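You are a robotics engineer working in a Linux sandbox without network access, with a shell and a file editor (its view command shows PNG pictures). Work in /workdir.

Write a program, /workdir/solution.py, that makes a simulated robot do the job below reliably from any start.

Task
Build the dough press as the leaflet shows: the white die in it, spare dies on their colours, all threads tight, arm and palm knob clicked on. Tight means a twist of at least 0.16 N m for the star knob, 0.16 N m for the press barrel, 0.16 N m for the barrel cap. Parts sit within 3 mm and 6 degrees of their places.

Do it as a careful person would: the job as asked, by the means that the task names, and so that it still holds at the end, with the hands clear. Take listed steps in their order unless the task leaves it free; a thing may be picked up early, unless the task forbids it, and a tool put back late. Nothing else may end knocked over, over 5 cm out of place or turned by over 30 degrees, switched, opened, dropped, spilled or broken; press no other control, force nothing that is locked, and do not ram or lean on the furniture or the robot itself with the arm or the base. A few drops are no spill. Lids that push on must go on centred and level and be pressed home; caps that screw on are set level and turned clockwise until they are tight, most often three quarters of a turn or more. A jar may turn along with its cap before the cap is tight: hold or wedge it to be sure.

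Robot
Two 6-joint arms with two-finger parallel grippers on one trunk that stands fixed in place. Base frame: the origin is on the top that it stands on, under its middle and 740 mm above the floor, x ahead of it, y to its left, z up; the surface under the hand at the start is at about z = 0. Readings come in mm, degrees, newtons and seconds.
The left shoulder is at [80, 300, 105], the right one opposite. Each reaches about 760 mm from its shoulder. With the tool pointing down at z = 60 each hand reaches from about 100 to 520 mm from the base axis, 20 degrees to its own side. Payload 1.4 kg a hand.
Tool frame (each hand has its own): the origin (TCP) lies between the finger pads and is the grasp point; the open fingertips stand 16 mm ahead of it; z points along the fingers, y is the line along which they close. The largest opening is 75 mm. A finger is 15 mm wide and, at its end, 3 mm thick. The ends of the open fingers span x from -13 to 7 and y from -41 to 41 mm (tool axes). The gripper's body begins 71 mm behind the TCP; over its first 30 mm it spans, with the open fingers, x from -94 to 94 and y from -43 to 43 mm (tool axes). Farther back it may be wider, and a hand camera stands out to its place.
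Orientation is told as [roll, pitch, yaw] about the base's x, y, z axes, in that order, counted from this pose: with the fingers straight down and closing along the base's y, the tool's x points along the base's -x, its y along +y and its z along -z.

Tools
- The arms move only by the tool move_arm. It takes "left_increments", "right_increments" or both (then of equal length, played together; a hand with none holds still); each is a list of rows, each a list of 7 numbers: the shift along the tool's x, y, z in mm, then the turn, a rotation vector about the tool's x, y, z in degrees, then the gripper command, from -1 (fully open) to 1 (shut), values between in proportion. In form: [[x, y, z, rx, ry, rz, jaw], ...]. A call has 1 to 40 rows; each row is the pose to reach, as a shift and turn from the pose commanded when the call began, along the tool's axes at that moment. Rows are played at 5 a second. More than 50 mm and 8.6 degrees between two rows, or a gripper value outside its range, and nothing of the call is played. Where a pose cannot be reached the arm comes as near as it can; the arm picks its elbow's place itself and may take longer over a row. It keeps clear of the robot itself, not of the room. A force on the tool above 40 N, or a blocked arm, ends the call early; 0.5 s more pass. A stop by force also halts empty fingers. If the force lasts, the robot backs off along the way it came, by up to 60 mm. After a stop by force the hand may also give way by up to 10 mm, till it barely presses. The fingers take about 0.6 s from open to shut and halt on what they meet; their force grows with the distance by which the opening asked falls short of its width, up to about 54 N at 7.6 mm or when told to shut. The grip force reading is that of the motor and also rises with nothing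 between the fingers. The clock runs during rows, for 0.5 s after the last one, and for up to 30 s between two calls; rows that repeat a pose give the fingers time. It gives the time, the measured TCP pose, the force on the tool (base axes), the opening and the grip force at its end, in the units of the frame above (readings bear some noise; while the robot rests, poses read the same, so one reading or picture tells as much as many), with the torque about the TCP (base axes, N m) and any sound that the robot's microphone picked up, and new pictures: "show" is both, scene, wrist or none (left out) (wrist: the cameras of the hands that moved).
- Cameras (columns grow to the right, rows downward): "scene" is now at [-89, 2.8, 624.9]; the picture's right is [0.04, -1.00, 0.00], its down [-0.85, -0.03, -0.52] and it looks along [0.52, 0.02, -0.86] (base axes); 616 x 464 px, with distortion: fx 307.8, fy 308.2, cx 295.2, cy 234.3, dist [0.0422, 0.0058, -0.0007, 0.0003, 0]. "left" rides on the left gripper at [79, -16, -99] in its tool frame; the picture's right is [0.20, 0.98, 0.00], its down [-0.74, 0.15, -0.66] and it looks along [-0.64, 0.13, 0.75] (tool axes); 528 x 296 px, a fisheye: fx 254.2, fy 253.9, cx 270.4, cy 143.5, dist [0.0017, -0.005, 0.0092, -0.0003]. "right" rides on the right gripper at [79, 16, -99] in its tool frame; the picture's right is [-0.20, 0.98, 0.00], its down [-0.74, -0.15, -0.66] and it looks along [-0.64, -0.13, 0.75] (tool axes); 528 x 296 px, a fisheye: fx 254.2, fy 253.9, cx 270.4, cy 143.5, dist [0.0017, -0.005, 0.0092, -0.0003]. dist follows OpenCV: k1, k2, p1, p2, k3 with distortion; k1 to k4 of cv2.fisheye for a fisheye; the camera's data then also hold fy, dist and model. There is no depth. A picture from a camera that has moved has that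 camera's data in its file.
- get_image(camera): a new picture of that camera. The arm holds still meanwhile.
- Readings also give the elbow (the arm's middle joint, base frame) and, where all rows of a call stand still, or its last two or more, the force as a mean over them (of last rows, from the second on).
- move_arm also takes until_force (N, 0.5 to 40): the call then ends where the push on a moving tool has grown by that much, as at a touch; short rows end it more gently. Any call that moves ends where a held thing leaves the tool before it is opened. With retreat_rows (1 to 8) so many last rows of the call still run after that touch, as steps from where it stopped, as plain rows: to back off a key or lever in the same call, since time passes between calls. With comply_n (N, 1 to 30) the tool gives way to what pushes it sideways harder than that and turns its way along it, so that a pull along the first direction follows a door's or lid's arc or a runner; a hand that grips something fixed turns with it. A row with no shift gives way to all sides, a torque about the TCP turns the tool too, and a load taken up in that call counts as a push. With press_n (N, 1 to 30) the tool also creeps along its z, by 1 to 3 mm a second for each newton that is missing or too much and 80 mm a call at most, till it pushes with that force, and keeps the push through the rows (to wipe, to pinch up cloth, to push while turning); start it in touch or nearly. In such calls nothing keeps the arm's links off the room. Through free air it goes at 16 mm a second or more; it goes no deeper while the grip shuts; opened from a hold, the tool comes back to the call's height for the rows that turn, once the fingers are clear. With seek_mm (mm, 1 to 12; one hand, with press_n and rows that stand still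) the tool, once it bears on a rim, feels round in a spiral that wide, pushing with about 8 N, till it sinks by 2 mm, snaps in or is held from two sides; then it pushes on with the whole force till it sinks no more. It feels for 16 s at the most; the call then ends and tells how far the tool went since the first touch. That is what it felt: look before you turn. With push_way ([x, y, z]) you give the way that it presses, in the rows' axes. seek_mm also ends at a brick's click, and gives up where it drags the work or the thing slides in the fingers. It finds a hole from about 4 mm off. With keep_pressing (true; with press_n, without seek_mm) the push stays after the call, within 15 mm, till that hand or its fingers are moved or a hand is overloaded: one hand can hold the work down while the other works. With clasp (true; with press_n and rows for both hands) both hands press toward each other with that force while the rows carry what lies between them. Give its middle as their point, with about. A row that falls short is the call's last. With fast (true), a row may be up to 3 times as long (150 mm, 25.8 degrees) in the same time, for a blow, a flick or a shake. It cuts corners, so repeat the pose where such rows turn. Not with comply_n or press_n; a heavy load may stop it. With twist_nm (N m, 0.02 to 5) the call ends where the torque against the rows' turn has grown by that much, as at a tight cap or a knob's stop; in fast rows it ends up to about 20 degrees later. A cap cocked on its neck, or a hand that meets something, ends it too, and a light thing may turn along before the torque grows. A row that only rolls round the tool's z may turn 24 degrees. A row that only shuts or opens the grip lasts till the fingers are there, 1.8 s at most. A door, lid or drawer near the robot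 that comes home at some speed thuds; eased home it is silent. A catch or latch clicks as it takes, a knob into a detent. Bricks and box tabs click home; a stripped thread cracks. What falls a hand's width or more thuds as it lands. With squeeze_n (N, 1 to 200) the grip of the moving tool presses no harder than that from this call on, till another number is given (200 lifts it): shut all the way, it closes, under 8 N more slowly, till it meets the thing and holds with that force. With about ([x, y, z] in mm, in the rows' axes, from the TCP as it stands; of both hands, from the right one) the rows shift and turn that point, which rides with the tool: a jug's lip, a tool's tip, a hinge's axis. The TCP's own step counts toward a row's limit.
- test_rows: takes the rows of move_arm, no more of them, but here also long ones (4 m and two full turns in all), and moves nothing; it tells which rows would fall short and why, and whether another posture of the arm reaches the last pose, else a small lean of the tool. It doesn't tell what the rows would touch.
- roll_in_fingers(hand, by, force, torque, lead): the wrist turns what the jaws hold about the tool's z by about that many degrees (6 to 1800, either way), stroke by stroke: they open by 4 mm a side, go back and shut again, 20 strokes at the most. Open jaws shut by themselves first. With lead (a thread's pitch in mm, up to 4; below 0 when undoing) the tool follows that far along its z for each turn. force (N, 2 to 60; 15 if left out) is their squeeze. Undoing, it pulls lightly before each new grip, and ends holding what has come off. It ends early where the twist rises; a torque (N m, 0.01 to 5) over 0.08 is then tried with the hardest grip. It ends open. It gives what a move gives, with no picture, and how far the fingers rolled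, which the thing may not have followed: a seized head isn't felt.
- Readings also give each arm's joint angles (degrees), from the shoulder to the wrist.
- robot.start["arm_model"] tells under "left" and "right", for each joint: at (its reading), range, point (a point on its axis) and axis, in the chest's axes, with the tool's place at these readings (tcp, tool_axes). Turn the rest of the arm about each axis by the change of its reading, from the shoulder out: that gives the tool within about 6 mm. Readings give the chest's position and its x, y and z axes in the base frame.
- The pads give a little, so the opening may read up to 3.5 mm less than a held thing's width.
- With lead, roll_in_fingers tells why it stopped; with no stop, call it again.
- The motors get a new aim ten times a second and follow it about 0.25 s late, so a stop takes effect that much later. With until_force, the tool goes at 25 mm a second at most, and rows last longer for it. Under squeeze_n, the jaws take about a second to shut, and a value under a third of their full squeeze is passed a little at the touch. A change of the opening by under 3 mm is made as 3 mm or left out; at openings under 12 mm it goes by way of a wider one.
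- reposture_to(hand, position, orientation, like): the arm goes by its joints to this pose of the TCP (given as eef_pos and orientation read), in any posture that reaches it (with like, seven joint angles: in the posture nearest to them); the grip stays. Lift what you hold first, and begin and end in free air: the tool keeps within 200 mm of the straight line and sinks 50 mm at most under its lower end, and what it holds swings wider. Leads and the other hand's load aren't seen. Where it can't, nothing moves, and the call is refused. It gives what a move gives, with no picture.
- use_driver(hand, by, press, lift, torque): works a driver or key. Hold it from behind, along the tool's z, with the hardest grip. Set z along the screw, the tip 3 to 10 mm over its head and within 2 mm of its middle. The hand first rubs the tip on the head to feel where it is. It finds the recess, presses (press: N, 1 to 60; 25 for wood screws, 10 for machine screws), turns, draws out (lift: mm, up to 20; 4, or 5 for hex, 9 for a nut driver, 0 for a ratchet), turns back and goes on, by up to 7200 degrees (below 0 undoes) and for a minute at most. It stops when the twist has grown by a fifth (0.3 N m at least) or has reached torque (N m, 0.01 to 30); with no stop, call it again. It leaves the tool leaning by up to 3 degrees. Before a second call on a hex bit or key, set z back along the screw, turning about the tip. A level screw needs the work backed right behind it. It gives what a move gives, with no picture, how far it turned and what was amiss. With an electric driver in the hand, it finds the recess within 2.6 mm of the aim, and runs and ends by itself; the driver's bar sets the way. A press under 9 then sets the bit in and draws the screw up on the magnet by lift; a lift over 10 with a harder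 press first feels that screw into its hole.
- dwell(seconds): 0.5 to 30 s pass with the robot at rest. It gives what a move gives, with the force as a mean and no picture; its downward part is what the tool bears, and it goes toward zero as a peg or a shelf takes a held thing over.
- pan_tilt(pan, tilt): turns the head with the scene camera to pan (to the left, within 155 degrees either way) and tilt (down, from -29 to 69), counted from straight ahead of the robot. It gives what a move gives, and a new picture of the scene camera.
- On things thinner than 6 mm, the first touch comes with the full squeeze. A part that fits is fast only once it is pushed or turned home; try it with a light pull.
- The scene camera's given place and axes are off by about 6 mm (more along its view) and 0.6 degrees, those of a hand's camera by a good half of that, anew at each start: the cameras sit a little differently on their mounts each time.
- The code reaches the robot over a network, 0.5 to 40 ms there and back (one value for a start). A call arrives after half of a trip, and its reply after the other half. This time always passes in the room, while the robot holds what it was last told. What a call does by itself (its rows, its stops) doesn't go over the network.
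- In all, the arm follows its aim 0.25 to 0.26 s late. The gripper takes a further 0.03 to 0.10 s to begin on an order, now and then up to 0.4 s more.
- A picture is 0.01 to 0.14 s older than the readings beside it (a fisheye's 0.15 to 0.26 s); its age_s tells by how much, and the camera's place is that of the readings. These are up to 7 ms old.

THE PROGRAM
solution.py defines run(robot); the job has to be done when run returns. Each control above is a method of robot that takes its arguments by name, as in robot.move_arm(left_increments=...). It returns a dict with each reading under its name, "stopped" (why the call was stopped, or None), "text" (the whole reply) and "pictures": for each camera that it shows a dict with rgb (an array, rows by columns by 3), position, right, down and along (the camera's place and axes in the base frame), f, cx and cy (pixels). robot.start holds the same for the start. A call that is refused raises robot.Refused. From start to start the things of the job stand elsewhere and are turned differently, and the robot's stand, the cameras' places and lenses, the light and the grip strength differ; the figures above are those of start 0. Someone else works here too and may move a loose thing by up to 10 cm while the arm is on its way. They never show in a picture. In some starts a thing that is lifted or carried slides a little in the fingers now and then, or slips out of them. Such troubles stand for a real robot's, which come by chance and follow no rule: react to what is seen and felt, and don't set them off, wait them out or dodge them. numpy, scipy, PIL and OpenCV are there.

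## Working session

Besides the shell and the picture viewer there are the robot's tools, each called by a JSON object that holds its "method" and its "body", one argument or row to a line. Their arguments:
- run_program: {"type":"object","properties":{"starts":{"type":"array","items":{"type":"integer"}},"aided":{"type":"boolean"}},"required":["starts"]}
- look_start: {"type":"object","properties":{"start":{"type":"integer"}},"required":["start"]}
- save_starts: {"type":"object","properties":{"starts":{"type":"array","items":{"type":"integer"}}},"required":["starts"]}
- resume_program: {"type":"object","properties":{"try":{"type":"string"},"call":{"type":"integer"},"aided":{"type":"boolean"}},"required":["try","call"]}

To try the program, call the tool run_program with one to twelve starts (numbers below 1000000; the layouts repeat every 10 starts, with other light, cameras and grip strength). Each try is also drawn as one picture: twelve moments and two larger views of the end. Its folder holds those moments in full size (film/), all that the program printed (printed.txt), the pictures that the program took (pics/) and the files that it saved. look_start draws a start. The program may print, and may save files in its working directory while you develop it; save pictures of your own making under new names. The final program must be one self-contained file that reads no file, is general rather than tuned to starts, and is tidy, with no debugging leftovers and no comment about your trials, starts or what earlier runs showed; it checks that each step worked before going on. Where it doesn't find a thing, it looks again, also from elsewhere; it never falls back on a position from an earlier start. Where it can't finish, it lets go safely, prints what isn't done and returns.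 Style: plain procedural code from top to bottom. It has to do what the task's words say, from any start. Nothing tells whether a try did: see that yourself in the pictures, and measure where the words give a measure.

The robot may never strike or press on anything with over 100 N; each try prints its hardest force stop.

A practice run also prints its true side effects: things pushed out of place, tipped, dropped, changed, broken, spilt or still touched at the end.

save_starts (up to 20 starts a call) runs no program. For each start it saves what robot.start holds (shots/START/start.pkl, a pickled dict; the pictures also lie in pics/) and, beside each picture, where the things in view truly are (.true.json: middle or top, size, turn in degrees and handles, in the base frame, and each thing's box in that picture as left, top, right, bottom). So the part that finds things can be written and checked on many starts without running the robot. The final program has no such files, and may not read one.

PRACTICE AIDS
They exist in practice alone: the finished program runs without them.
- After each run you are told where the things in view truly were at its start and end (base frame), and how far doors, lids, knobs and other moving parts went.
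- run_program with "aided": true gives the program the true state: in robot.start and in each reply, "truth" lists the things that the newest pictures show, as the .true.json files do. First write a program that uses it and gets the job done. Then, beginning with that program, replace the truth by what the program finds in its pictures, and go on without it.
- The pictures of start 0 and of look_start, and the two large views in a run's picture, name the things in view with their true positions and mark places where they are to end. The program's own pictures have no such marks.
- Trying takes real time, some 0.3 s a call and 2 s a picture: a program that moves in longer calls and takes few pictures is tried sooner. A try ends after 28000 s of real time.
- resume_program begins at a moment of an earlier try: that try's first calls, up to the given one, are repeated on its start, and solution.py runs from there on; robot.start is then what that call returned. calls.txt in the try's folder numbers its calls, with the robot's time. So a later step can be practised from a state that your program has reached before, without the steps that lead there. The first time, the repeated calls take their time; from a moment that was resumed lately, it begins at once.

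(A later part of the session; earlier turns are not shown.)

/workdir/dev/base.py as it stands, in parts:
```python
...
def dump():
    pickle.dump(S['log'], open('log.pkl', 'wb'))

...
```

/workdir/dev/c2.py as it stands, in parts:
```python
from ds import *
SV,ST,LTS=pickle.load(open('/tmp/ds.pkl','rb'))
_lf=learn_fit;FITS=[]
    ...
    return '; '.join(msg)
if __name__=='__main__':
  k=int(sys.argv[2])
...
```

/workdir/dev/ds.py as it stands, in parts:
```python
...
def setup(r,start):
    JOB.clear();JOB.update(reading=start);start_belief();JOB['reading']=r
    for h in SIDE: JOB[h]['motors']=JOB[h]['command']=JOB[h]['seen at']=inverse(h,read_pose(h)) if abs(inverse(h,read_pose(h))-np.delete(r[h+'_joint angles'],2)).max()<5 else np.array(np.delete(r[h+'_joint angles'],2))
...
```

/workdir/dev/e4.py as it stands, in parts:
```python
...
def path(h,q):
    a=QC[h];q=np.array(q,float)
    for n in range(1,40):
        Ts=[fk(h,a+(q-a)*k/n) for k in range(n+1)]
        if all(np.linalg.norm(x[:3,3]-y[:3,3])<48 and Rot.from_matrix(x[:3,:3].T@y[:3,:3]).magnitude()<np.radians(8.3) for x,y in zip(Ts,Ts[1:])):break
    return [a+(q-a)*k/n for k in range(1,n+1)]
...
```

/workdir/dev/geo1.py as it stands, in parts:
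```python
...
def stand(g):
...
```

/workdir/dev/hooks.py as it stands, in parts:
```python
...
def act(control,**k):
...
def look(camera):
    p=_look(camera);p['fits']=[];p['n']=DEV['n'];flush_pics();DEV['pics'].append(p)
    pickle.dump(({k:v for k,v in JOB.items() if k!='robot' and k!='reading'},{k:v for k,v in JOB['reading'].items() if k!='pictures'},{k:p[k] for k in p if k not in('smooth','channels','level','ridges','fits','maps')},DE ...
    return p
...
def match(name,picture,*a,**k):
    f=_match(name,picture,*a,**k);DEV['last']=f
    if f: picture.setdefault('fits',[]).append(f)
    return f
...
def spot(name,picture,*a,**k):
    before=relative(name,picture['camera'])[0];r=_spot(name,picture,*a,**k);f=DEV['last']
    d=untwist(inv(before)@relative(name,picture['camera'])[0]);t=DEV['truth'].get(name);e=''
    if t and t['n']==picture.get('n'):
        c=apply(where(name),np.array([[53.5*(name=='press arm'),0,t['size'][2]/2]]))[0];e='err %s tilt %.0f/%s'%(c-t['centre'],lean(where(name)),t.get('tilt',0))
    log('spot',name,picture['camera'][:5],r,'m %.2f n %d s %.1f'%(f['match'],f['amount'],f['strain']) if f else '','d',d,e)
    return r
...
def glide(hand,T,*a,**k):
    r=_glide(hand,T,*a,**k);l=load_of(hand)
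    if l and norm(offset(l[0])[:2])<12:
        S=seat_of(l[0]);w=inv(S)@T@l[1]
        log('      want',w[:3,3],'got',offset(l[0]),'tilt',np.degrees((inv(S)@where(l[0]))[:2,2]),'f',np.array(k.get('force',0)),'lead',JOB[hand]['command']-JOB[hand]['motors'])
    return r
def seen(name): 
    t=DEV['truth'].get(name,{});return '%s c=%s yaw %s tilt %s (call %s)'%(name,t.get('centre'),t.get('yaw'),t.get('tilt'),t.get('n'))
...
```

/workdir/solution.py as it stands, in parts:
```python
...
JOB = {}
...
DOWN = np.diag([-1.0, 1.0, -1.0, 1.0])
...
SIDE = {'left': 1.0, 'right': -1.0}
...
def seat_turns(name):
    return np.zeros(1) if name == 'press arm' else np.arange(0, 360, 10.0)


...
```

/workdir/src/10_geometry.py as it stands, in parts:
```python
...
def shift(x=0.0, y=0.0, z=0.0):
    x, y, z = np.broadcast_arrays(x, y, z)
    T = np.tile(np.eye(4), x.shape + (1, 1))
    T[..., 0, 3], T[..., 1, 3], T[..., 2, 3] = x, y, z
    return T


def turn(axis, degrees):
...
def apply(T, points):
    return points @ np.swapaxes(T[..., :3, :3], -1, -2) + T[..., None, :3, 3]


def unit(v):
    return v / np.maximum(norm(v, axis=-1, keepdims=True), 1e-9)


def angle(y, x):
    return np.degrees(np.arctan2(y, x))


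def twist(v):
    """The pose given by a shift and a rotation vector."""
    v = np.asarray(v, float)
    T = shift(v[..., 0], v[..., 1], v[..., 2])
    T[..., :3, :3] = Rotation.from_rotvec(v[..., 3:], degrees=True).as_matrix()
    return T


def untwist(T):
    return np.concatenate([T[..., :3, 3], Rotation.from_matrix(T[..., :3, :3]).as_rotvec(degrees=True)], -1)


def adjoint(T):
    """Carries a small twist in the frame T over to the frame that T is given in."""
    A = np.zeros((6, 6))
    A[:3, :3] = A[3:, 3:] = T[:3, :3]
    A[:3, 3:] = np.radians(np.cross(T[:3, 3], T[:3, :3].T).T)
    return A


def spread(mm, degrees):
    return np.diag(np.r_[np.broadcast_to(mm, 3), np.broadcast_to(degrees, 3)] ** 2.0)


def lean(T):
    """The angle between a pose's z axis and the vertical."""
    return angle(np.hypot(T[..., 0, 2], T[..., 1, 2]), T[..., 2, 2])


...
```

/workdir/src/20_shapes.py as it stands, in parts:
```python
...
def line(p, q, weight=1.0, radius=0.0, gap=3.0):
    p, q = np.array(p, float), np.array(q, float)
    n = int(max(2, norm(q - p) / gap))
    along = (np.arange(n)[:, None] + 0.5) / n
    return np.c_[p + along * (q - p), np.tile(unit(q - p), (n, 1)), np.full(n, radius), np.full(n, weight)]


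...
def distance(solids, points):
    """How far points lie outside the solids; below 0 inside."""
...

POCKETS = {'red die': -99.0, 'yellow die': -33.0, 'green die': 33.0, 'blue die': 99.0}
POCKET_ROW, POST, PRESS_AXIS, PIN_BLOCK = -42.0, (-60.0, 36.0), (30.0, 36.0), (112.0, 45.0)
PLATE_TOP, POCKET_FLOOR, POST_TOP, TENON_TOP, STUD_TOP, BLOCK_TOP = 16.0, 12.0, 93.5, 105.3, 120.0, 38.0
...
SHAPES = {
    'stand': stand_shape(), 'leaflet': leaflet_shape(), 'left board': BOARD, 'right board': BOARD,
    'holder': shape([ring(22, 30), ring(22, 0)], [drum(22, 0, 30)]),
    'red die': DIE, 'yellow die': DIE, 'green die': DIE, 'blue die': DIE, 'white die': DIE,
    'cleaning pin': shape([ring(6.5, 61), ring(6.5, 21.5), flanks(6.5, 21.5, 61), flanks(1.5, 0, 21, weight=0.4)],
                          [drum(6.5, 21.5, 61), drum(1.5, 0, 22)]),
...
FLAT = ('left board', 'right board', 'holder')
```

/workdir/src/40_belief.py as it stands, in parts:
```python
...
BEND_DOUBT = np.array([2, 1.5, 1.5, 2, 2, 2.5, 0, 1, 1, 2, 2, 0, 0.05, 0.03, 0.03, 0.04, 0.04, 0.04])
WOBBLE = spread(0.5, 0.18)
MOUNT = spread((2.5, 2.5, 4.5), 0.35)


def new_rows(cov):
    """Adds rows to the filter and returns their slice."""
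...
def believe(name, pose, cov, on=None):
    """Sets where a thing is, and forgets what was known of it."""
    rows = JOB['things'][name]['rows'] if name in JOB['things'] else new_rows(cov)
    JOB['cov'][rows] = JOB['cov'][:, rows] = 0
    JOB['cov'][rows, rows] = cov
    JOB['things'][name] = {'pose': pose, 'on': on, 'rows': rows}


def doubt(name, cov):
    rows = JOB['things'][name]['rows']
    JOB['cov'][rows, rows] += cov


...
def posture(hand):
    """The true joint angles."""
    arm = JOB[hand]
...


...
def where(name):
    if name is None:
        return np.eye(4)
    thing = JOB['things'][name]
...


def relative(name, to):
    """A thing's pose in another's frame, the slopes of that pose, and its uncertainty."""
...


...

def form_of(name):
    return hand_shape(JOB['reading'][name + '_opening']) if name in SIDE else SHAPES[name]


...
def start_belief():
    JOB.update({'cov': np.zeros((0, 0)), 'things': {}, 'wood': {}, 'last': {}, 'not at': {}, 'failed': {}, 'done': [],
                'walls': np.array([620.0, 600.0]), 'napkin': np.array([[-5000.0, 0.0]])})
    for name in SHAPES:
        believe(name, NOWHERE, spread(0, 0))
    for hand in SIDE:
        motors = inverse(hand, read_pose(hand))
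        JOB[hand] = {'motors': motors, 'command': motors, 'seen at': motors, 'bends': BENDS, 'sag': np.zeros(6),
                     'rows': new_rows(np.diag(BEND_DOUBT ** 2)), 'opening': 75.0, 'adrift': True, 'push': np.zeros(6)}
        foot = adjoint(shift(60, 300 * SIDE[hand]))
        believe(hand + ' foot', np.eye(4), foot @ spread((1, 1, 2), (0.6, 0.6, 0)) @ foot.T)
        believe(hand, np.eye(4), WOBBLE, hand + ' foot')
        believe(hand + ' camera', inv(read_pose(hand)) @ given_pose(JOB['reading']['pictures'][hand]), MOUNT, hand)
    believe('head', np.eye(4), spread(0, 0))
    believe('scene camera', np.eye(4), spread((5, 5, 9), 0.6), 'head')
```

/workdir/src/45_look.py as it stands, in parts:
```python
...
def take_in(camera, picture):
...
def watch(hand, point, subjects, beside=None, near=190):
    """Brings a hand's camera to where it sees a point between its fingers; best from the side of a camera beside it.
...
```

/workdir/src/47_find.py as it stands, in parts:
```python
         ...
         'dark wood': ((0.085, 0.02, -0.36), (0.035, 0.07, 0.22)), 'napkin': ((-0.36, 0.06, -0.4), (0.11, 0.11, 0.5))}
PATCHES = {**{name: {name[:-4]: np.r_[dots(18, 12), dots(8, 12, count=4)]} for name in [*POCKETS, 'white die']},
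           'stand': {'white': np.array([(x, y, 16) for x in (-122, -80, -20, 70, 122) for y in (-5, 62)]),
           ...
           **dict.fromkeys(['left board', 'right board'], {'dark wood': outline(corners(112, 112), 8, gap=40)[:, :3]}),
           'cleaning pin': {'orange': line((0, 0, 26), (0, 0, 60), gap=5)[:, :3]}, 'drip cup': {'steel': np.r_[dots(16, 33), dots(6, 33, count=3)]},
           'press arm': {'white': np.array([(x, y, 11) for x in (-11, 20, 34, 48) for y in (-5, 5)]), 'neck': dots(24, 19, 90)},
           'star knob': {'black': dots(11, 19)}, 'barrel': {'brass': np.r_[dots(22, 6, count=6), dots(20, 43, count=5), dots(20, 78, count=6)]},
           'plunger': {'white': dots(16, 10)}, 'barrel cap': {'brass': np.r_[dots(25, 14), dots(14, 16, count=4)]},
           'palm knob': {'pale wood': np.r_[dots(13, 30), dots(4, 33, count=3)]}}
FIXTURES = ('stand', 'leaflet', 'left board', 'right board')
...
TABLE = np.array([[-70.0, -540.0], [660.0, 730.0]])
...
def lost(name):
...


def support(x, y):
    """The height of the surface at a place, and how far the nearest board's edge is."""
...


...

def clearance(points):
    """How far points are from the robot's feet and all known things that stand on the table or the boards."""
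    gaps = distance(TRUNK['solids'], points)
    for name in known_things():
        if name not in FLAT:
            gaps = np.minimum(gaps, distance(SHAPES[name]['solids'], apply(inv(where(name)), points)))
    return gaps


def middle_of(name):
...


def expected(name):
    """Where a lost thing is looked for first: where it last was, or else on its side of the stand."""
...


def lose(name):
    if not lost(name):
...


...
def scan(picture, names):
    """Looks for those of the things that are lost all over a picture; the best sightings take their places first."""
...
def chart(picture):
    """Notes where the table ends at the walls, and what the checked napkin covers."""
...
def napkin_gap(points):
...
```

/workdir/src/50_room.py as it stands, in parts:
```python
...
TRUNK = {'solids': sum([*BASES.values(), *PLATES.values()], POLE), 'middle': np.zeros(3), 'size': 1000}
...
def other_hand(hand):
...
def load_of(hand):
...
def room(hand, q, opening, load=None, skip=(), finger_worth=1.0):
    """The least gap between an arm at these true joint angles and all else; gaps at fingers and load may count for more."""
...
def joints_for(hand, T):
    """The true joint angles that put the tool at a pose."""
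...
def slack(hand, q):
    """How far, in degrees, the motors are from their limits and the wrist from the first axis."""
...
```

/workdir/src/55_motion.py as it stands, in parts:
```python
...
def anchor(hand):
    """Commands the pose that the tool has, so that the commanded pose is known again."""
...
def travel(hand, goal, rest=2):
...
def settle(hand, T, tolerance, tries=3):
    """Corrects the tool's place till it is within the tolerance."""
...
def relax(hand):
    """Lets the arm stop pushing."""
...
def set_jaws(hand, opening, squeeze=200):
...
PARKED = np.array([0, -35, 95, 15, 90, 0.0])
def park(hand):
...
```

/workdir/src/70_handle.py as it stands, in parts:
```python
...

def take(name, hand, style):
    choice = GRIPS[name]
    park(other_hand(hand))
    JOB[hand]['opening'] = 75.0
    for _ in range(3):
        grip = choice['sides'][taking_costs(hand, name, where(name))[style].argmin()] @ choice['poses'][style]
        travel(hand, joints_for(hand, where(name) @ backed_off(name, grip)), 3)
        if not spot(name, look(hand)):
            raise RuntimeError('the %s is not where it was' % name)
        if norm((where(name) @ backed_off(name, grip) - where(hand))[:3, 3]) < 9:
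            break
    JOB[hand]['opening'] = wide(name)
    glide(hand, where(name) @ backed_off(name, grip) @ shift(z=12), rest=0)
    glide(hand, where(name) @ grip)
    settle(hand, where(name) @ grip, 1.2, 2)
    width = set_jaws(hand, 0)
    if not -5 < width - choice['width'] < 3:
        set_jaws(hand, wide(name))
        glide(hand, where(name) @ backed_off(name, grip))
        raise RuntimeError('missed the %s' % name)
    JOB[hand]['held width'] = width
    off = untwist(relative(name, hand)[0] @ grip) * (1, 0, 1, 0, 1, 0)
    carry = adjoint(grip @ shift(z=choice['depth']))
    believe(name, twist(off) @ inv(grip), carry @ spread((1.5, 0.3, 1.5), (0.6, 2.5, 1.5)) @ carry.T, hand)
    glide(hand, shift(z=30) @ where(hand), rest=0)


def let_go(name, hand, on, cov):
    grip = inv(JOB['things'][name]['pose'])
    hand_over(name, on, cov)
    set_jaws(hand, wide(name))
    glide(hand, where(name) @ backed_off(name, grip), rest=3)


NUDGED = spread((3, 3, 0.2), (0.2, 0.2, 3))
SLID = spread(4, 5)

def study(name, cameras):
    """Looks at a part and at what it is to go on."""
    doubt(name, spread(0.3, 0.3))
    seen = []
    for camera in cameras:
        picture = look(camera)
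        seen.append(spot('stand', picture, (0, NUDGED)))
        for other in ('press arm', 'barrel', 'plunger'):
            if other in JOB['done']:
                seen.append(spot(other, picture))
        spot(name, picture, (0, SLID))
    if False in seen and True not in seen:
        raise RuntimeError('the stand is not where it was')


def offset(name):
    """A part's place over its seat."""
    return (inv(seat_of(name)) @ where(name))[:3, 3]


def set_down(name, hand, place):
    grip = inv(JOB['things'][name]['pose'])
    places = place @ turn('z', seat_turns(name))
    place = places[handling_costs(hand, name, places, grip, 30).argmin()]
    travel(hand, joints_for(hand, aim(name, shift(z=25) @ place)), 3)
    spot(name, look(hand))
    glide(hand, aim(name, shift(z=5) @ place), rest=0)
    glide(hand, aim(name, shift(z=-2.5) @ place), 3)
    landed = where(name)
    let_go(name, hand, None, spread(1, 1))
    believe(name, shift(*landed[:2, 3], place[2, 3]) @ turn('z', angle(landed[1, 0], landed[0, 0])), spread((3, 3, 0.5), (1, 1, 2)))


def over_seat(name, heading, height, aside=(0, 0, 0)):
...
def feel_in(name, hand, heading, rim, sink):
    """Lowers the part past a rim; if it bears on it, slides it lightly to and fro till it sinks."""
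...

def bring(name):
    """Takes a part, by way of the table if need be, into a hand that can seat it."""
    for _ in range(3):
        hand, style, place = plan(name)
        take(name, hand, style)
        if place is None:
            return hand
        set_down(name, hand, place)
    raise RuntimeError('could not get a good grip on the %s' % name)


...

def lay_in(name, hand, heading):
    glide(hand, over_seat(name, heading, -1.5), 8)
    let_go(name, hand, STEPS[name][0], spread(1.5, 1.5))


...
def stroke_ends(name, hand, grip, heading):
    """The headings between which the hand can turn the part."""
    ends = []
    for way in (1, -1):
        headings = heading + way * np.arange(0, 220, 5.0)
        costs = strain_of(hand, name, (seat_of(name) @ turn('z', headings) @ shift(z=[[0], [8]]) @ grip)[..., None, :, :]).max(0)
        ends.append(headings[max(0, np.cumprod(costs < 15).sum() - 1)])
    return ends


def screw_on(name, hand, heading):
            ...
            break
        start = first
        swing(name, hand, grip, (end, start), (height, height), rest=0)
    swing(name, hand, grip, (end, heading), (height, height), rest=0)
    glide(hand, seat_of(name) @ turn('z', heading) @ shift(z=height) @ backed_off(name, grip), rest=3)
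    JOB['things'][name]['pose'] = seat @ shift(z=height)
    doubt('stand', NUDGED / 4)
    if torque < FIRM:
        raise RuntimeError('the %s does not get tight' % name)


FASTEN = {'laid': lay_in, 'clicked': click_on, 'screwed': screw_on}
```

View /workdir/pics/a.png

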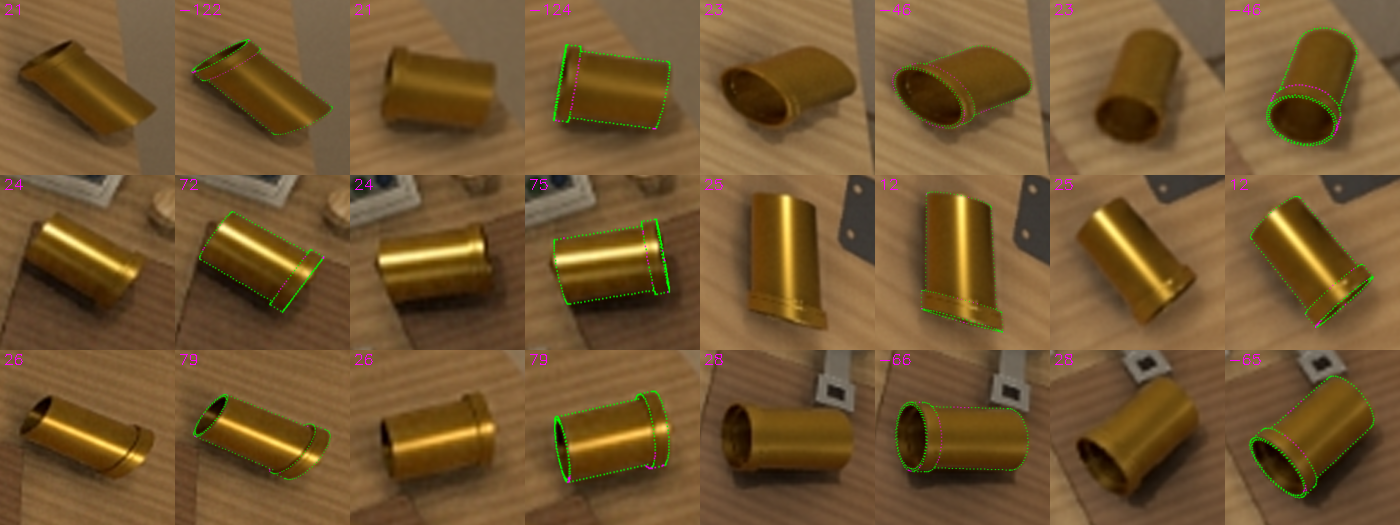

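```bash
cd /workdir; sed -i 's/^HEAD=.*/HEAD={1:-123,2:-170,3:-46,4:73,5:12,6:79,7:45,8:-66,9:120}/' dev/ds.py dev/t8.py dev/hooks.py
cat > src/60_plan.py <<'E'
# ---------------------------------------------------------------- choosing grips
# A grip is the tool's pose in the part's frame. Round parts may be taken from any side and set down in any turn.

def grips(heights, depth, tilts, width, headings=(0,), x=0.0, seating=0.0):
    """Grips whose pads meet the part at these heights, so far ahead of the TCP, with the tool tilted about its closing line."""
    return [{'pose': shift(x, 0, height) @ turn('z', heading) @ turn('y', -tilt) @ DOWN @ shift(z=-depth), 'depth': depth,
             'width': width, 'cost': (tilt / 25) ** 2, 'seating': seating}
            for height, tilt, heading in itertools.product(heights, tilts, headings)]


BARRED = 1000.0
ARM_RING = 90.0
MILD = (-40, -30, -20, -10, 0, 10, 20, 30, 40)
STEEP = MILD + (-75, -62, -50, 50, 62, 75)
GRIPS = {**dict.fromkeys([*POCKETS, 'white die'], grips([8.5], 11, MILD, 46)),
         'cleaning pin': grips([48], 5, STEEP, 13), 'drip cup': grips([22], 5, STEEP, 52),
         'press arm': grips([7.5], 10, MILD, 31.6, (0, 180))
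         + grips([8], 10, MILD[::2], 66, np.add.outer((0, 180), (-50, -25, 0, 25, 50)).ravel(), ARM_RING, BARRED),
         'star knob': grips([12], 8, STEEP, 36), 'barrel': grips([45, 60], 2, STEEP, 53), 'plunger': grips([88], 4, STEEP, 9.8),
         'barrel cap': grips([10], 9, STEEP, 60), 'palm knob': grips([23.5], 8, STEEP, 40)}

# Each part: what it goes on, its place there, the rims on its way (their height above that place, and how far the part
# must sink past them to count as in), and how it is made fast.
STEPS = {**{name: ('stand', shift(x, POCKET_ROW, POCKET_FLOOR), [(4, 1.3)], 'laid') for name, x in POCKETS.items()},
         'cleaning pin': ('stand', shift(*PIN_BLOCK, 17.5), [(20.5, 2.5)], 'laid'),
         'drip cup': ('stand', shift(*PRESS_AXIS, POCKET_FLOOR), [(4, 1.8)], 'laid'),
         'press arm': ('stand', shift(*POST, 95), [(25, 2.5), (10.3, 2.5)], 'clicked'),
         'star knob': ('stand', shift(*POST, 107), [(13, 2)], 'screwed'),
         'white die': ('press arm', shift(ARM_RING, 0, 14.8), [(4.9, 1.5)], 'laid'),
         'barrel': ('press arm', shift(ARM_RING, 0, 12.4), [(14.4, 2.5), (7.3, 0.8)], 'screwed'),
         'plunger': ('barrel', shift(z=14.4), [(70.6, 2.5)], 'laid'),
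         'barrel cap': ('barrel', shift(z=73), [(45, 2.5), (12, 2)], 'screwed'),
         'palm knob': ('plunger', shift(z=101), [(14, 2)], 'clicked')}


def column(name, key):
    return np.array([grip[key] for grip in GRIPS[name]])


def turns_of(name, step):
    """The turns about its axis that make no difference to a part."""
    return np.zeros(1) if name == 'press arm' else np.arange(0, 360.0, step)


def hover(name):
    """The height over its seat at which a part is clear of all rims; the cap's hole lies deep in its skirt."""
    return STEPS[name][2][0][0] + (26 if name == 'barrel cap' else 14)


def wide(name):
    return min(75, column(name, 'width').max() + 20)


def backed_off(name, grip):
    """The grip drawn back along the fingers till their tips are clear of the part."""
    points = apply(inv(grip), SHAPES[name]['edges'][::5, :3])
    ahead = np.where(abs(points[..., 0] + 10) < 45, points[..., 2], np.inf).min(-1)
    return grip @ shift(z=ahead - 15 - 18)


def whim(shape):
    """Random costs that grow with each failed try, so that the next one is made differently."""
    return np.random.default_rng(JOB['tries']).uniform(0, 3 * JOB['tries'], shape)


def strain_of(hand, poses, opening, *skip):
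    """What it costs to pass through tool poses, the first of them at the work; rows are choices."""
    q = joints_for(hand, poses)
    spare = slack(hand, q).min(-1)
    costs = np.full(spare.shape, BARRED)
    able = spare > 0
    if able.any():
        q = q[able]
        gap = room(hand, q, opening, skip=skip, finger_worth=5).min(-1)
        costs[able] = (BARRED * (gap < 0) + (np.maximum(22 - gap, 0) / 7) ** 2 + (np.maximum(10 - spare[able], 0) / 5) ** 2
                       + (q[:, 0, 5] / 90) ** 2 + ((q[:, 0, 4] - 90) / 45) ** 2 + (np.maximum(60 - q[:, 0, 2], 0) / 25) ** 2)
    return costs


def handling_costs(hand, name, pose, grip, rise, sunk=0.0):
    """The cost of taking or leaving a part at these poses with these grips."""
    at = shift(z=sunk) @ pose @ grip
    away = shift(z=sunk) @ pose @ backed_off(name, grip)
    return strain_of(hand, np.stack([at, (at + away) / 2, away, shift(z=rise) @ at], -3), wide(name), name)


def cloth_risk(name, tool):
    """By how much the napkin is too near to the fingertips or to what lies between them."""
    tips = np.array([(x, y * wide(name) / 2, 15) for x in (-6, 6) for y in (-1, -0.7, 0, 0.7, 1)])
    return np.maximum(16 - napkin_gap(apply(tool, tips)).min(-1), 0)


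def taking_costs(hand, name, pose):
    """For each grip and each side of the part."""
    grip = turn('z', turns_of(name, 15)) @ column(name, 'pose')[:, None]
    return handling_costs(hand, name, pose, grip, 30) + column(name, 'cost')[:, None] + cloth_risk(name, pose @ grip) / 2


def seat_of(name):
    parent, seat = STEPS[name][:2]
    return where(parent) @ seat


def seating_costs(hand, name, grip):
    """For each of these grips and each turn of the part on its seat; a thread needs room to be turned clockwise."""
    fastening = STEPS[name][3]
    seats = seat_of(name) @ turn('z', turns_of(name, 10))
    costs = handling_costs(hand, name, seats, grip[:, None], hover(name), 2.5 if fastening == 'laid' else 0.5)
    if fastening == 'screwed':
        turning = strain_of(hand, (seats @ grip[:, None])[:, :, None], wide(name), name)
        stroke = np.cumprod([np.roll(turning, k, 1) < 12 for k in range(1, 10)], 0).sum(0)
        costs = costs + 0.5 * (9 - stroke) + BARRED * (stroke < 4)
    return costs


def free_places(name):
    """Level places where a part can stand for a while, the roomiest first."""
    x, y = (a.ravel() for a in np.mgrid[130:480:12.0, -260:420:12.0])
    height, edge = support(x, y)
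    points = np.c_[x, y, height + 6]
    gaps = np.min([clearance(points, name), distance(TRUNK['solids'], points) - 30, napkin_gap(points) - 20,
                   norm(points - middle_of('holder'), axis=1) - 22], 0)
    reach = norm(SHAPES[name]['edges'][:, :2] - SHAPES[name]['middle'][:2], axis=1).max()
    merit = np.minimum(gaps - reach, 60) - 0.05 * abs(y - where('stand')[1, 3] + 100)
    merit[(gaps < reach + 14) | (edge < reach + 7)] = -BARRED
    places = []
    while len(places) < (24 if name == 'press arm' else 10) and merit.max() > -BARRED:
        i = merit.argmax()
        merit[np.hypot(x - x[i], y - y[i]) < 55] = -BARRED
        for heading in np.arange(0, 360, 45) if name == 'press arm' else [0]:
            places.append(shift(x[i], y[i], height[i]) @ turn('z', heading) @ shift(-SHAPES[name]['middle'][0]))
    return places


def plan(name):
    """The hand and grip with which to take a part, and the place to set it down if it has to be taken anew (else None)."""
    pose, sides = where(name), turns_of(name, 15)
    taking = {hand: taking_costs(hand, name, pose) + whim((len(GRIPS[name]), 1)) + whim(len(sides)) for hand in SIDE}
    seating = {hand: seating_costs(hand, name, column(name, 'pose')).min(1) + column(name, 'cost') + column(name, 'seating')
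               for hand in SIDE}
    choices = [(taking[hand].min(1) + seating[hand], hand, None) for hand in SIDE]
    if min(costs.min() for costs, _, _ in choices) > 10:
        for place in free_places(name):
            there = {hand: taking_costs(hand, name, place).min(1) for hand in SIDE}
            onward = min((there[hand] + seating[hand]).min() for hand in SIDE)
            detour = 8 + 0.005 * norm((place - pose)[:2, 3])
            choices += [(taking[hand].min(1) + there[hand] + onward + detour, hand, place) for hand in SIDE]
    costs, hand, place = min(choices, key=lambda choice: choice[0].min())
    if costs.min() >= BARRED:
        raise RuntimeError('found no grip for the %s' % name)
    grip = GRIPS[name][costs.argmin()]
    return hand, {**grip, 'pose': turn('z', sides[taking[hand][costs.argmin()].argmin()]) @ grip['pose']}, place


E
cat > src/65_seek.py <<'E'
# ---------------------------------------------------------------- keeping track of the table

def find_anew(names, picture):
    """Looks for things afresh; those that the picture does not show are taken to be where they were."""
    before = {name: (thing['pose'], JOB['cov'][thing['rows'], thing['rows']].copy(), thing['on'])
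              for name, thing in JOB['things'].items() if name in names}
    for name in names:
        lose(name)
    scan(picture, names)
    for name in names:
        if lost(name):
            believe(name, *before[name])
        elif name in JOB['done']:
            JOB['done'].remove(name)


def review(picture):
    """Follows the loose things that are no longer where they were."""
    if spot('stand', picture, (0, NUDGED)) is False:
        find_anew(['stand'], picture)
    loose = [name for name in (*FIXTURES[1:], *STEPS) if not lost(name) and (JOB['things'][name]['on'] is None or name in POCKETS)]
    fits = {name: match(name, picture, spread(1.5, 1.5)) for name in loose if JOB['things'][name]['on'] not in SIDE}
    find_anew([name for name, seen in fits.items() if seen and seen['amount'] > 25 and seen['match'] < 0.55], picture)


def turn_head(pan, tilt):
    return take_in('scene', act('pan_tilt', pan=float(pan), tilt=float(tilt))['pictures']['scene'])


def look_over(picture):
    """Finds all that is lost in a picture of the head camera."""
    review(picture)
    scan(picture, ['stand'])
    if not lost('stand'):
        scan(picture, FIXTURES)
        scan(picture, STEPS)


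def survey():
    """Raises the arms and looks over the whole table; the head ends facing the stand."""
    for hand in SIDE:
        park(hand)
    picture = turn_head(25, 58)
    look_over(picture)
    chart(picture)
    if any(map(lost, SHAPES)):
        look_over(turn_head(-22, 60))
    if lost('stand'):
        raise RuntimeError('the stand is not to be seen')
    look_over(turn_head(angle(*(middle_of('stand') - where('head')[:3, 3])[1::-1]) - 8, 57))


def calibrate(hand):
    """Learns an arm's errors by looking at the stand from two places."""
    park(other_hand(hand))
    for along, near in ((-100, 260), (70, 200)):
        point = apply(where('stand'), np.array([[along * SIDE[hand], 0, PLATE_TOP]]))[0]
        watch(hand, point, ['stand'], hand + ' camera' if near < 250 else None, near)
        picture = look(hand)
        if not spot('stand', picture):
            forget_bends(hand, 1)
            raise RuntimeError('the %s hand does not see the stand where it was' % hand)
        spot(hand + ' board', picture, least=0.6)


def fold_napkin(near):
    """Pinches the napkin's edge next to a place and lays it back towards the napkin's middle."""
    cloth = JOB['napkin']
    edge = cloth[norm(cloth - near, axis=1).argmin()]
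    way = np.r_[unit(cloth.mean(0) - edge), 0]
    inward, headings, tilts = (a.ravel() for a in np.meshgrid((35, 45, 55), np.arange(0, 360, 15), np.arange(0, 61, 10)))
    pinch = shift(*(np.r_[edge, 4] + inward[:, None] * way).T) @ turn('z', headings) @ turn('y', -tilts) @ DOWN @ shift(z=-15)
    stops = shift(*(np.outer((0, 0, 60, 60, 60), way) + np.outer((0, 60, 55, 30, 95), (0, 0, 1))).T) @ pinch[:, None]
    hand = 'left' if edge[1] > 0 else 'right'
    costs = strain_of(hand, stops, 44) + (tilts / 30) ** 2 + ((inward - 40) / 12) ** 2 + whim(len(tilts))
    if costs.min() >= BARRED:
        raise RuntimeError('found no way to lay back the napkin')
    pinch, above, carried, laid, clear = stops[costs.argmin()]
    JOB[hand]['opening'] = 44.0
    travel(hand, joints_for(hand, above))
    glide(hand, pinch, 8, force=(0, 0, -1))
    if set_jaws(hand, 0, 20) < 20:
        glide(hand, above, rest=0)
        glide(hand, carried, rest=0)
        glide(hand, laid)
        above = clear
    set_jaws(hand, 55)
    glide(hand, above, rest=0)
    survey()


def seek(name):
    """Finds a lost part: with the head camera, then with the hands' cameras, and at last under the napkin."""
    if lost(name):
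        survey()
    for aside in ((170, -110), (170, 110), (-90, 140), (-90, -140)):
        point = np.r_[np.clip(expected(name) + aside, TABLE[0] + 100, JOB['walls'] - 130), 10]
        hand = 'left' if point[1] > 0 else 'right'
        if lost(name):
            park(other_hand(hand))
            watch(hand, point, [], near=270)
            picture = look(hand)
            spot('stand', picture, (0, NUDGED))
            scan(picture, [name])
    if lost(name) and JOB['not at'].pop(name, None) and JOB['tries'] % 2:
        survey()
    for _ in range(3):
        if lost(name) and napkin_gap(expected(name)) < 280:
            fold_napkin(expected(name))
    if lost(name):
        raise RuntimeError('the %s is not to be found' % name)


E
python3 - <<'E'
def sub(f,a,b):
    s=open(f).read();assert a in s,(f,a);open(f,'w').write(s.replace(a,b))
def between(f,a,b,new):
    s=open(f).read();i=s.index(a);j=s.index(b,i) if b else len(s);open(f,'w').write(s[:i]+new+s[j:])
sub('src/47_find.py','''def clearance(points):
    """How far points are from the robot's feet and all known things that stand on the table or the boards."""''','''def clearance(points, but=None):
    """How far points are from the robot's feet and the known things that stand on the table or the boards."""''')
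sub('src/47_find.py',"        if name not in FLAT:\n","        if name not in (but, *FLAT):\n")
sub('src/40_belief.py',"'failed': {}, 'done': []","'tries': 0, 'done': []")
sub('src/40_belief.py',"def form_of(name):",'''def forget_bends(hand, share):
    rows = JOB[hand]['rows']
    JOB['cov'][rows, rows] += np.diag(share * BEND_DOUBT) ** 2


def form_of(name):''')
sub('src/40_belief.py',"MOUNT = spread((2.5, 2.5, 4.5), 0.35)\n","MOUNT = spread((2.5, 2.5, 4.5), 0.35)\nNUDGED = spread((3, 3, 0.2), (0.2, 0.2, 3))\nSLID = spread(4, 5)\n")
f='src/70_handle.py'
between(f,'def take(','def let_go','''def grasp(name, hand, grip):
    """Closes a hand on a part; tells whether the part was where it was thought to be."""
    park(other_hand(hand))
    JOB[hand]['opening'] = 75.0
    doubt(name, spread(1.5, 1))
    ready = backed_off(name, grip['pose'])
    for _ in range(3):
        travel(hand, joints_for(hand, where(name) @ ready), 3)
        picture = look(hand)
        if not spot(name, picture):
            JOB['not at'].setdefault(name, []).append(middle_of(name)[:2])
            lose(name)
            scan(picture, [name])
            return False
        if norm((where(name) @ ready - where(hand))[:3, 3]) < 9:
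            break
    JOB[hand]['opening'] = wide(name)
    glide(hand, where(name) @ ready @ shift(z=12), rest=0)
    glide(hand, where(name) @ grip['pose'])
    settle(hand, where(name) @ grip['pose'], 1.2, 2)
    width = set_jaws(hand, 0)
    if not -5 < width - grip['width'] < 3:
        doubt(name, SLID)
        raise RuntimeError('missed the %s' % name)
    JOB[hand]['held width'] = width
    off = untwist(relative(name, hand)[0] @ grip['pose']) * (1, 0, 1, 0, 1, 0)
    carry = adjoint(grip['pose'] @ shift(z=grip['depth']))
    believe(name, twist(off) @ inv(grip['pose']), carry @ spread((1.5, 0.3, 1.5), (0.6, 2.5, 1.5)) @ carry.T, hand)
    return True


''')
between(f,'NUDGED = spread','def offset','''def study(name, cameras):
    """Looks at a part and at what it is to go on; tells whether the part is seen."""
    doubt(name, spread(0.3, 0.3))
    press_seen, part_seen = [], []
    for camera in cameras:
        picture = look(camera)
        press_seen.append(spot('stand', picture, (0, NUDGED)))
        for other in ('press arm', 'barrel', 'plunger'):
            if other in JOB['done']:
                press_seen.append(spot(other, picture))
        part_seen.append(spot(name, picture, (0, SLID)))
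    if False in press_seen and True not in press_seen:
        raise RuntimeError('the stand is not where it was')
    return any(part_seen)


''')
sub(f,"places = place @ turn('z', seat_turns(name))","places = place @ turn('z', turns_of(name, 10))")
between(f,'def bring(','def lay_in','''def holder_of(name):
    return JOB['things'][name]['on'] if JOB['things'][name]['on'] in SIDE else None


def bring(name):
    """Takes a part, by way of the table if need be, into a hand that can seat it."""
    folds = 0
    for _ in range(8):
        if holder_of(name):
            return holder_of(name)
        seek(name)
        for hand in SIDE:
            if (where(hand)[1, 3] - where(name)[1, 3]) * SIDE[hand] < -60:
                park(hand)
        hand, grip, place = plan(name)
        if folds < 2 and cloth_risk(name, where(name) @ grip['pose']) > 0:
            folds += 1
            fold_napkin(middle_of(name)[:2])
            continue
        if name == 'barrel' and lean(where(name)) > 45 and watch(hand, middle_of(name), [name], near=220):
            find_anew([name], look(hand))
            hand, grip, place = plan(name)
        if grasp(name, hand, grip):
            glide(hand, shift(z=30) @ where(hand), rest=0)
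            if place is not None:
                set_down(name, hand, place)
    raise RuntimeError('could not get a good grip on the %s' % name)


def observe(name, hand, height):
    """Has the other hand watch a part's seat; tells whether the part is seen."""
    placed = watch(other_hand(hand), seat_of(name)[:3, 3] + (0, 0, height), [name, STEPS[name][0]], hand + ' camera')
    return study(name, [hand, other_hand(hand) if placed else 'scene'])


def line_up(name, hand):
    """Brings the held part over its seat; returns the turn in which it is to go on."""
    costs = seating_costs(hand, name, inv(JOB['things'][name]['pose'])[None])[0]
    if costs.min() >= BARRED:
        put_aside(hand)
        raise RuntimeError('the %s cannot be seated with this grip' % name)
    heading = turns_of(name, 10)[np.argmin(costs + whim(len(costs)))]
    travel(hand, joints_for(hand, over_seat(name, heading, hover(name))), 3)
    observe(name, hand, np.mean(STEPS[name][2], 0)[0])
    return heading


def put_aside(hand):
    """Sets down what a hand holds, at a free place."""
    name, held = load_of(hand)
    places = free_places(name)
    costs = [handling_costs(hand, name, place @ turn('z', turns_of(name, 10)), inv(held), 30).min() for place in places]
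    if not places or min(costs) >= BARRED:
        raise RuntimeError('found no place for the %s' % name)
    set_down(name, hand, places[np.argmin(costs)])


''')
sub(f,"costs = strain_of(hand, name, (seat_of(name) @ turn('z', headings) @ shift(z=[[0], [8]]) @ grip)[..., None, :, :]).max(0)",
"poses = seat_of(name) @ turn('z', headings) @ shift(z=[[0], [8]]) @ grip\n        costs = strain_of(hand, poses[..., None, :, :], wide(name), name).max(0)")
sub(f,"""        raise RuntimeError('the %s does not get tight' % name)
""","""        raise RuntimeError('the %s does not get tight' % name)
    observe(name, hand, SHAPES[name]['middle'][2] / 2)
""")
E
cat > src/80_run.py <<'E'
# ---------------------------------------------------------------- the job

def engaged(name):
    """Whether a part is past the last rim on its way, and only has to be made fast."""
    parent, _, rims, fastening = STEPS[name]
    return fastening != 'laid' and JOB['things'][name]['on'] == parent and norm(offset(name)[:2]) < 3 and offset(name)[2] < rims[-1][0] - 1


def take_hold_again(name):
    """Grips a part on its seat; returns the hand and the part's turn."""
    costs = {hand: seating_costs(hand, name, column(name, 'pose')) + (2 * column(name, 'cost') + column(name, 'seating'))[:, None]
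             for hand in SIDE}
    hand = min(SIDE, key=lambda hand: costs[hand].min())
    style, k = np.unravel_index(costs[hand].argmin(), costs[hand].shape)
    heading = turns_of(name, 10)[k]
    JOB['things'][name]['pose'] = STEPS[name][1] @ turn('z', heading) @ shift(z=offset(name)[2])
    if costs[hand].min() >= BARRED or not grasp(name, hand, GRIPS[name][style]):
        raise RuntimeError('cannot take hold of the %s again' % name)
    return hand, heading


def check_seat(name):
    """Makes sure that a part that was let go sits in its place."""
    parent, seat = STEPS[name][:2]
    if not study(name, SIDE) and not study(name, ['scene']):
        find_anew([name], look('scene'))
    T = inv(seat_of(name)) @ where(name)
    allowed = 2 + 0.5 * JOB['tries']
    if norm(T[:2, 3]) > allowed or abs(T[2, 3]) > allowed or lean(T) > 2.2 * allowed:
        raise RuntimeError('the %s is not in its place' % name)
    believe(name, seat @ turn('z', angle(T[1, 0], T[0, 0])), spread(0.4, (0.4, 0.4, 0.7)), parent)


def fit_part(name):
    _, _, rims, fastening = STEPS[name]
    if engaged(name):
        hand, heading = take_hold_again(name)
    else:
        hand = bring(name)
        heading = line_up(name, hand)
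        for rim, sink in rims:
            feel_in(name, hand, heading, rim, sink)
    FASTEN[fastening](name, hand, heading)
    check_seat(name)
    JOB['done'].append(name)


def withdraw(hand):
    """Gets a hand clear of the work: a held part goes straight up, empty fingers open and go straight back."""
    load = load_of(hand)
    if abs(posture(hand) - PARKED).max() < 8:
        return
    if JOB[hand]['adrift']:
        anchor(hand)
    relax(hand)
    if load:
        over = offset(load[0])
        glide(hand, shift(z=max(10, hover(load[0]) - over[2]) if norm(over[:2]) < 15 else 10) @ where(hand))
    else:
        set_jaws(hand, min(75, JOB['reading'][hand + '_opening'] + 18))
        if room(hand, posture(hand), JOB[hand]['opening']) < 20:
            glide(hand, where(hand) @ shift(z=-45))


def attempt(action, *arguments):
    """Carries out an action; tells whether it went well."""
    try:
        action(*arguments)
    except (RuntimeError, JOB['robot'].Refused) as trouble:
        print('trouble:', trouble)
        return False
    return True


def persist(action, *arguments):
    """Tries an action several times, with the hands withdrawn and the table looked over in between."""
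    for tries in range(5):
        JOB['tries'] = tries
        if attempt(action, *arguments):
            JOB['tries'] = 0
            return True
        for hand in SIDE:
            attempt(withdraw, hand)
            forget_bends(hand, 0.1)
        attempt(survey)
        for hand in SIDE:
            if load_of(hand) and tries:
                attempt(put_aside, hand)
    return False


def run(robot):
    JOB.update(robot=robot, reading=robot.start)
    start_belief()
    for hand in SIDE:
        spot(hand, take_in(hand, robot.start['pictures'][hand]))
    picture = take_in('scene', robot.start['pictures']['scene'])
    for names in (FIXTURES[:1], FIXTURES):
        scan(picture, names)
    going = persist(survey) and all(persist(calibrate, hand) for hand in ('right', 'left'))
    for _ in range(len(STEPS) + 5):
        review(look('scene'))
        to_do = [name for name in STEPS if name not in JOB['done']]
        if not going or not to_do:
            break
        going = persist(fit_part, to_do[0])
    for hand in SIDE:
        if load_of(hand):
            attempt(put_aside, hand)
        attempt(park, hand)
    print('not done: ' + ', '.join(to_do) if to_do else 'the dough press is built')
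E
cat > dev/t8.py <<'E'
from ds import *
SV,ST,LTS=pickle.load(open('/tmp/ds.pkl','rb'))
def fake(i):
    f='/tmp/fake%d.pkl'%i
    if not os.path.exists(f):
        for j,(s,c,st,r,p,Tp) in enumerate([d for d in SV if d[1]=='scene'][2*i:2*i+2]):
            if j==0: setup(r,st)
            pic=take_in(c,p);look_over(pic)
            if j==0: chart(pic)
        pickle.dump(JOB,open(f,'wb'))
    JOB.clear();JOB.update(pickle.load(open(f,'rb')))
    for h in SIDE: JOB[h]['motors']=JOB[h]['command']=PARKED.copy()
    for n,c in ((('green die',(521,532)),) if i==4 else (('white die',(553,441)),) if i==6 else ()): believe(n,shift(*c),spread(1,1))
def dry():
    out=[]
    for n in STEPS:
        s=n.replace(' die','').replace('barrel cap','cap').replace('cleaning ','').replace('drip ','').replace('press ','').replace(' knob','')+':'
        for k in range(3):
            try: h,g,pl=plan(n)
            except RuntimeError as e: s+='FAIL';break
            G=g['pose'];s+='%s%d'%(h[0].upper(),round(angle(np.hypot(G[0,2],G[1,2]),-G[2,2])*np.sign(G[2,0])*-1))+'r'*(g['width']==66)+'/%.0f'%handling_costs(h,n,where(n),G[None],30)[0]+'N'*int(cloth_risk(n,where(n)@G)>0)
            if pl is None: s+='/%.0f'%seating_costs(h,n,G[None]).min();break
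            s+='>';believe(n,pl,spread(1,1))
        believe(n,STEPS[n][1],spread(1,1),STEPS[n][0]);out.append(s)
    return ' '.join(out)
if __name__=='__main__':
  for i in map(int,sys.argv[1]):
    fake(i);t=time.time()
    if len(sys.argv)>2: JOB['things']['stand']['pose']=shift(*eval(sys.argv[2])[:2])@where('stand')@turn('z',eval(sys.argv[2])[2])
    print(i,dry(),'%.0fs'%(time.time()-t),flush=True)
E
cd dev; export OMP_NUM_THREADS=1 OPENBLAS_NUM_THREADS=1; python3 t8.py 02468 > /tmp/o1 2>&1 & python3 t8.py 13579 > /tmp/o2 2>&1; wait; cat /tmp/o1 /tmp/o2
```

```text
0 red:L0/0/2 yellow:L0/0/1 green:L0/2/1 blue:FAIL pin:L10/0/0 cup:L0/0/0 arm:L10/6/1 star:R30/1/1 white:L10/2N/0 barrel:L20/0/2 plunger:L40/0/0 cap:R40/8/0 palm:L40/0/0 3s
2 red:L0/3/2 yellow:L0/1/2 green:L0/1/1 blue:FAIL pin:L10/0/0 cup:L0/0/0 arm:FAIL star:L10/0/0 white:L-10/4/2 barrel:L50/6/0 plunger:L40/0/0 cap:L40/6/0 palm:L40/0/0 4s
4 red:L10/0/3 yellow:L0/0/1 green:L-10/4N/3 blue:L0/0/1 pin:L10/0/0 cup:L0/0/0 arm:R30/4/2 star:R30/1/3 white:L10/1/0 barrel:L-50/2>L30/0/0 plunger:L40/0/0 cap:L30/7/2 palm:R40/0/0 4s
6 red:L0/0/2 yellow:L0/0/1 green:L0/1/1 blue:L10/0/3 pin:L10/0/0 cup:L0/1/0 arm:L10/3/1 star:L10/3/0 white:L20/1N/0 barrel:R62/4/0 plunger:R40/0/2 cap:R40/6/1 palm:R-30/1>L40/0/0 4s
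8 red:L10/0/5 yellow:L0/0/1 green:L-20/5N/4 blue:L0/0/1 pin:L10/0/0 cup:L0/0/0 arm:FAIL star:R-10/0>R30/1/0 white:L10/0/0 barrel:R50/2/0 plunger:R40/0/0 cap:FAIL palm:R40/1/0 4s
1 red:L0/0/2 yellow:L0/0/1 green:FAIL blue:L0/5N/1 pin:L10/0/0 cup:L20/0/0 arm:L0/11/3 star:L10/1/0 white:L10/1/0 barrel:R50/2/0 plunger:R40/0/0 cap:R0/1>L30/3/2 palm:R40/0/0 3s
3 red:L0/0/2 yellow:L0/0/1 green:L-10/6N/3 blue:L0/3/1 pin:L10/0/0 cup:L0/0/0 arm:L10/3/1 star:R30/2/2 white:L10/1/0 barrel:R75/4/1 plunger:L40/0/0 cap:R40/2/1 palm:R40/0/0 3s
5 red:L0/1/2 yellow:L0/0/1 green:FAIL blue:L0/4/1 pin:L10/0/0 cup:L0/3N/0 arm:R0r/1>L10/5/1 star:L40/2/0 white:L10/0/0 barrel:L50/3/0 plunger:R10/1>L40/0/0 cap:R40/5/0 palm:R40/1/0 4s
7 red:L0/0/2 yellow:L0/0/1 green:L0/0/1 blue:L0/0/2 pin:L10/0/0 cup:L0/0N/0 arm:R0r/1>R30/7/0 star:R30/1/0 white:L10/1/0 barrel:R75/9/1 plunger:L40/0/0 cap:L30/4/2 palm:R-10/1>L40/0/0 4s
9 red:L0/0/2 yellow:L0/0/1 green:L0/0/1 blue:L-20/9N/5 pin:L10/0/0 cup:L10/0/0 arm:L30/6/1 star:L10/0/0 white:L10/1/1 barrel:R62/4/0 plunger:L50/4/0 cap:R40/8/1 palm:R40/0/0 4s
```

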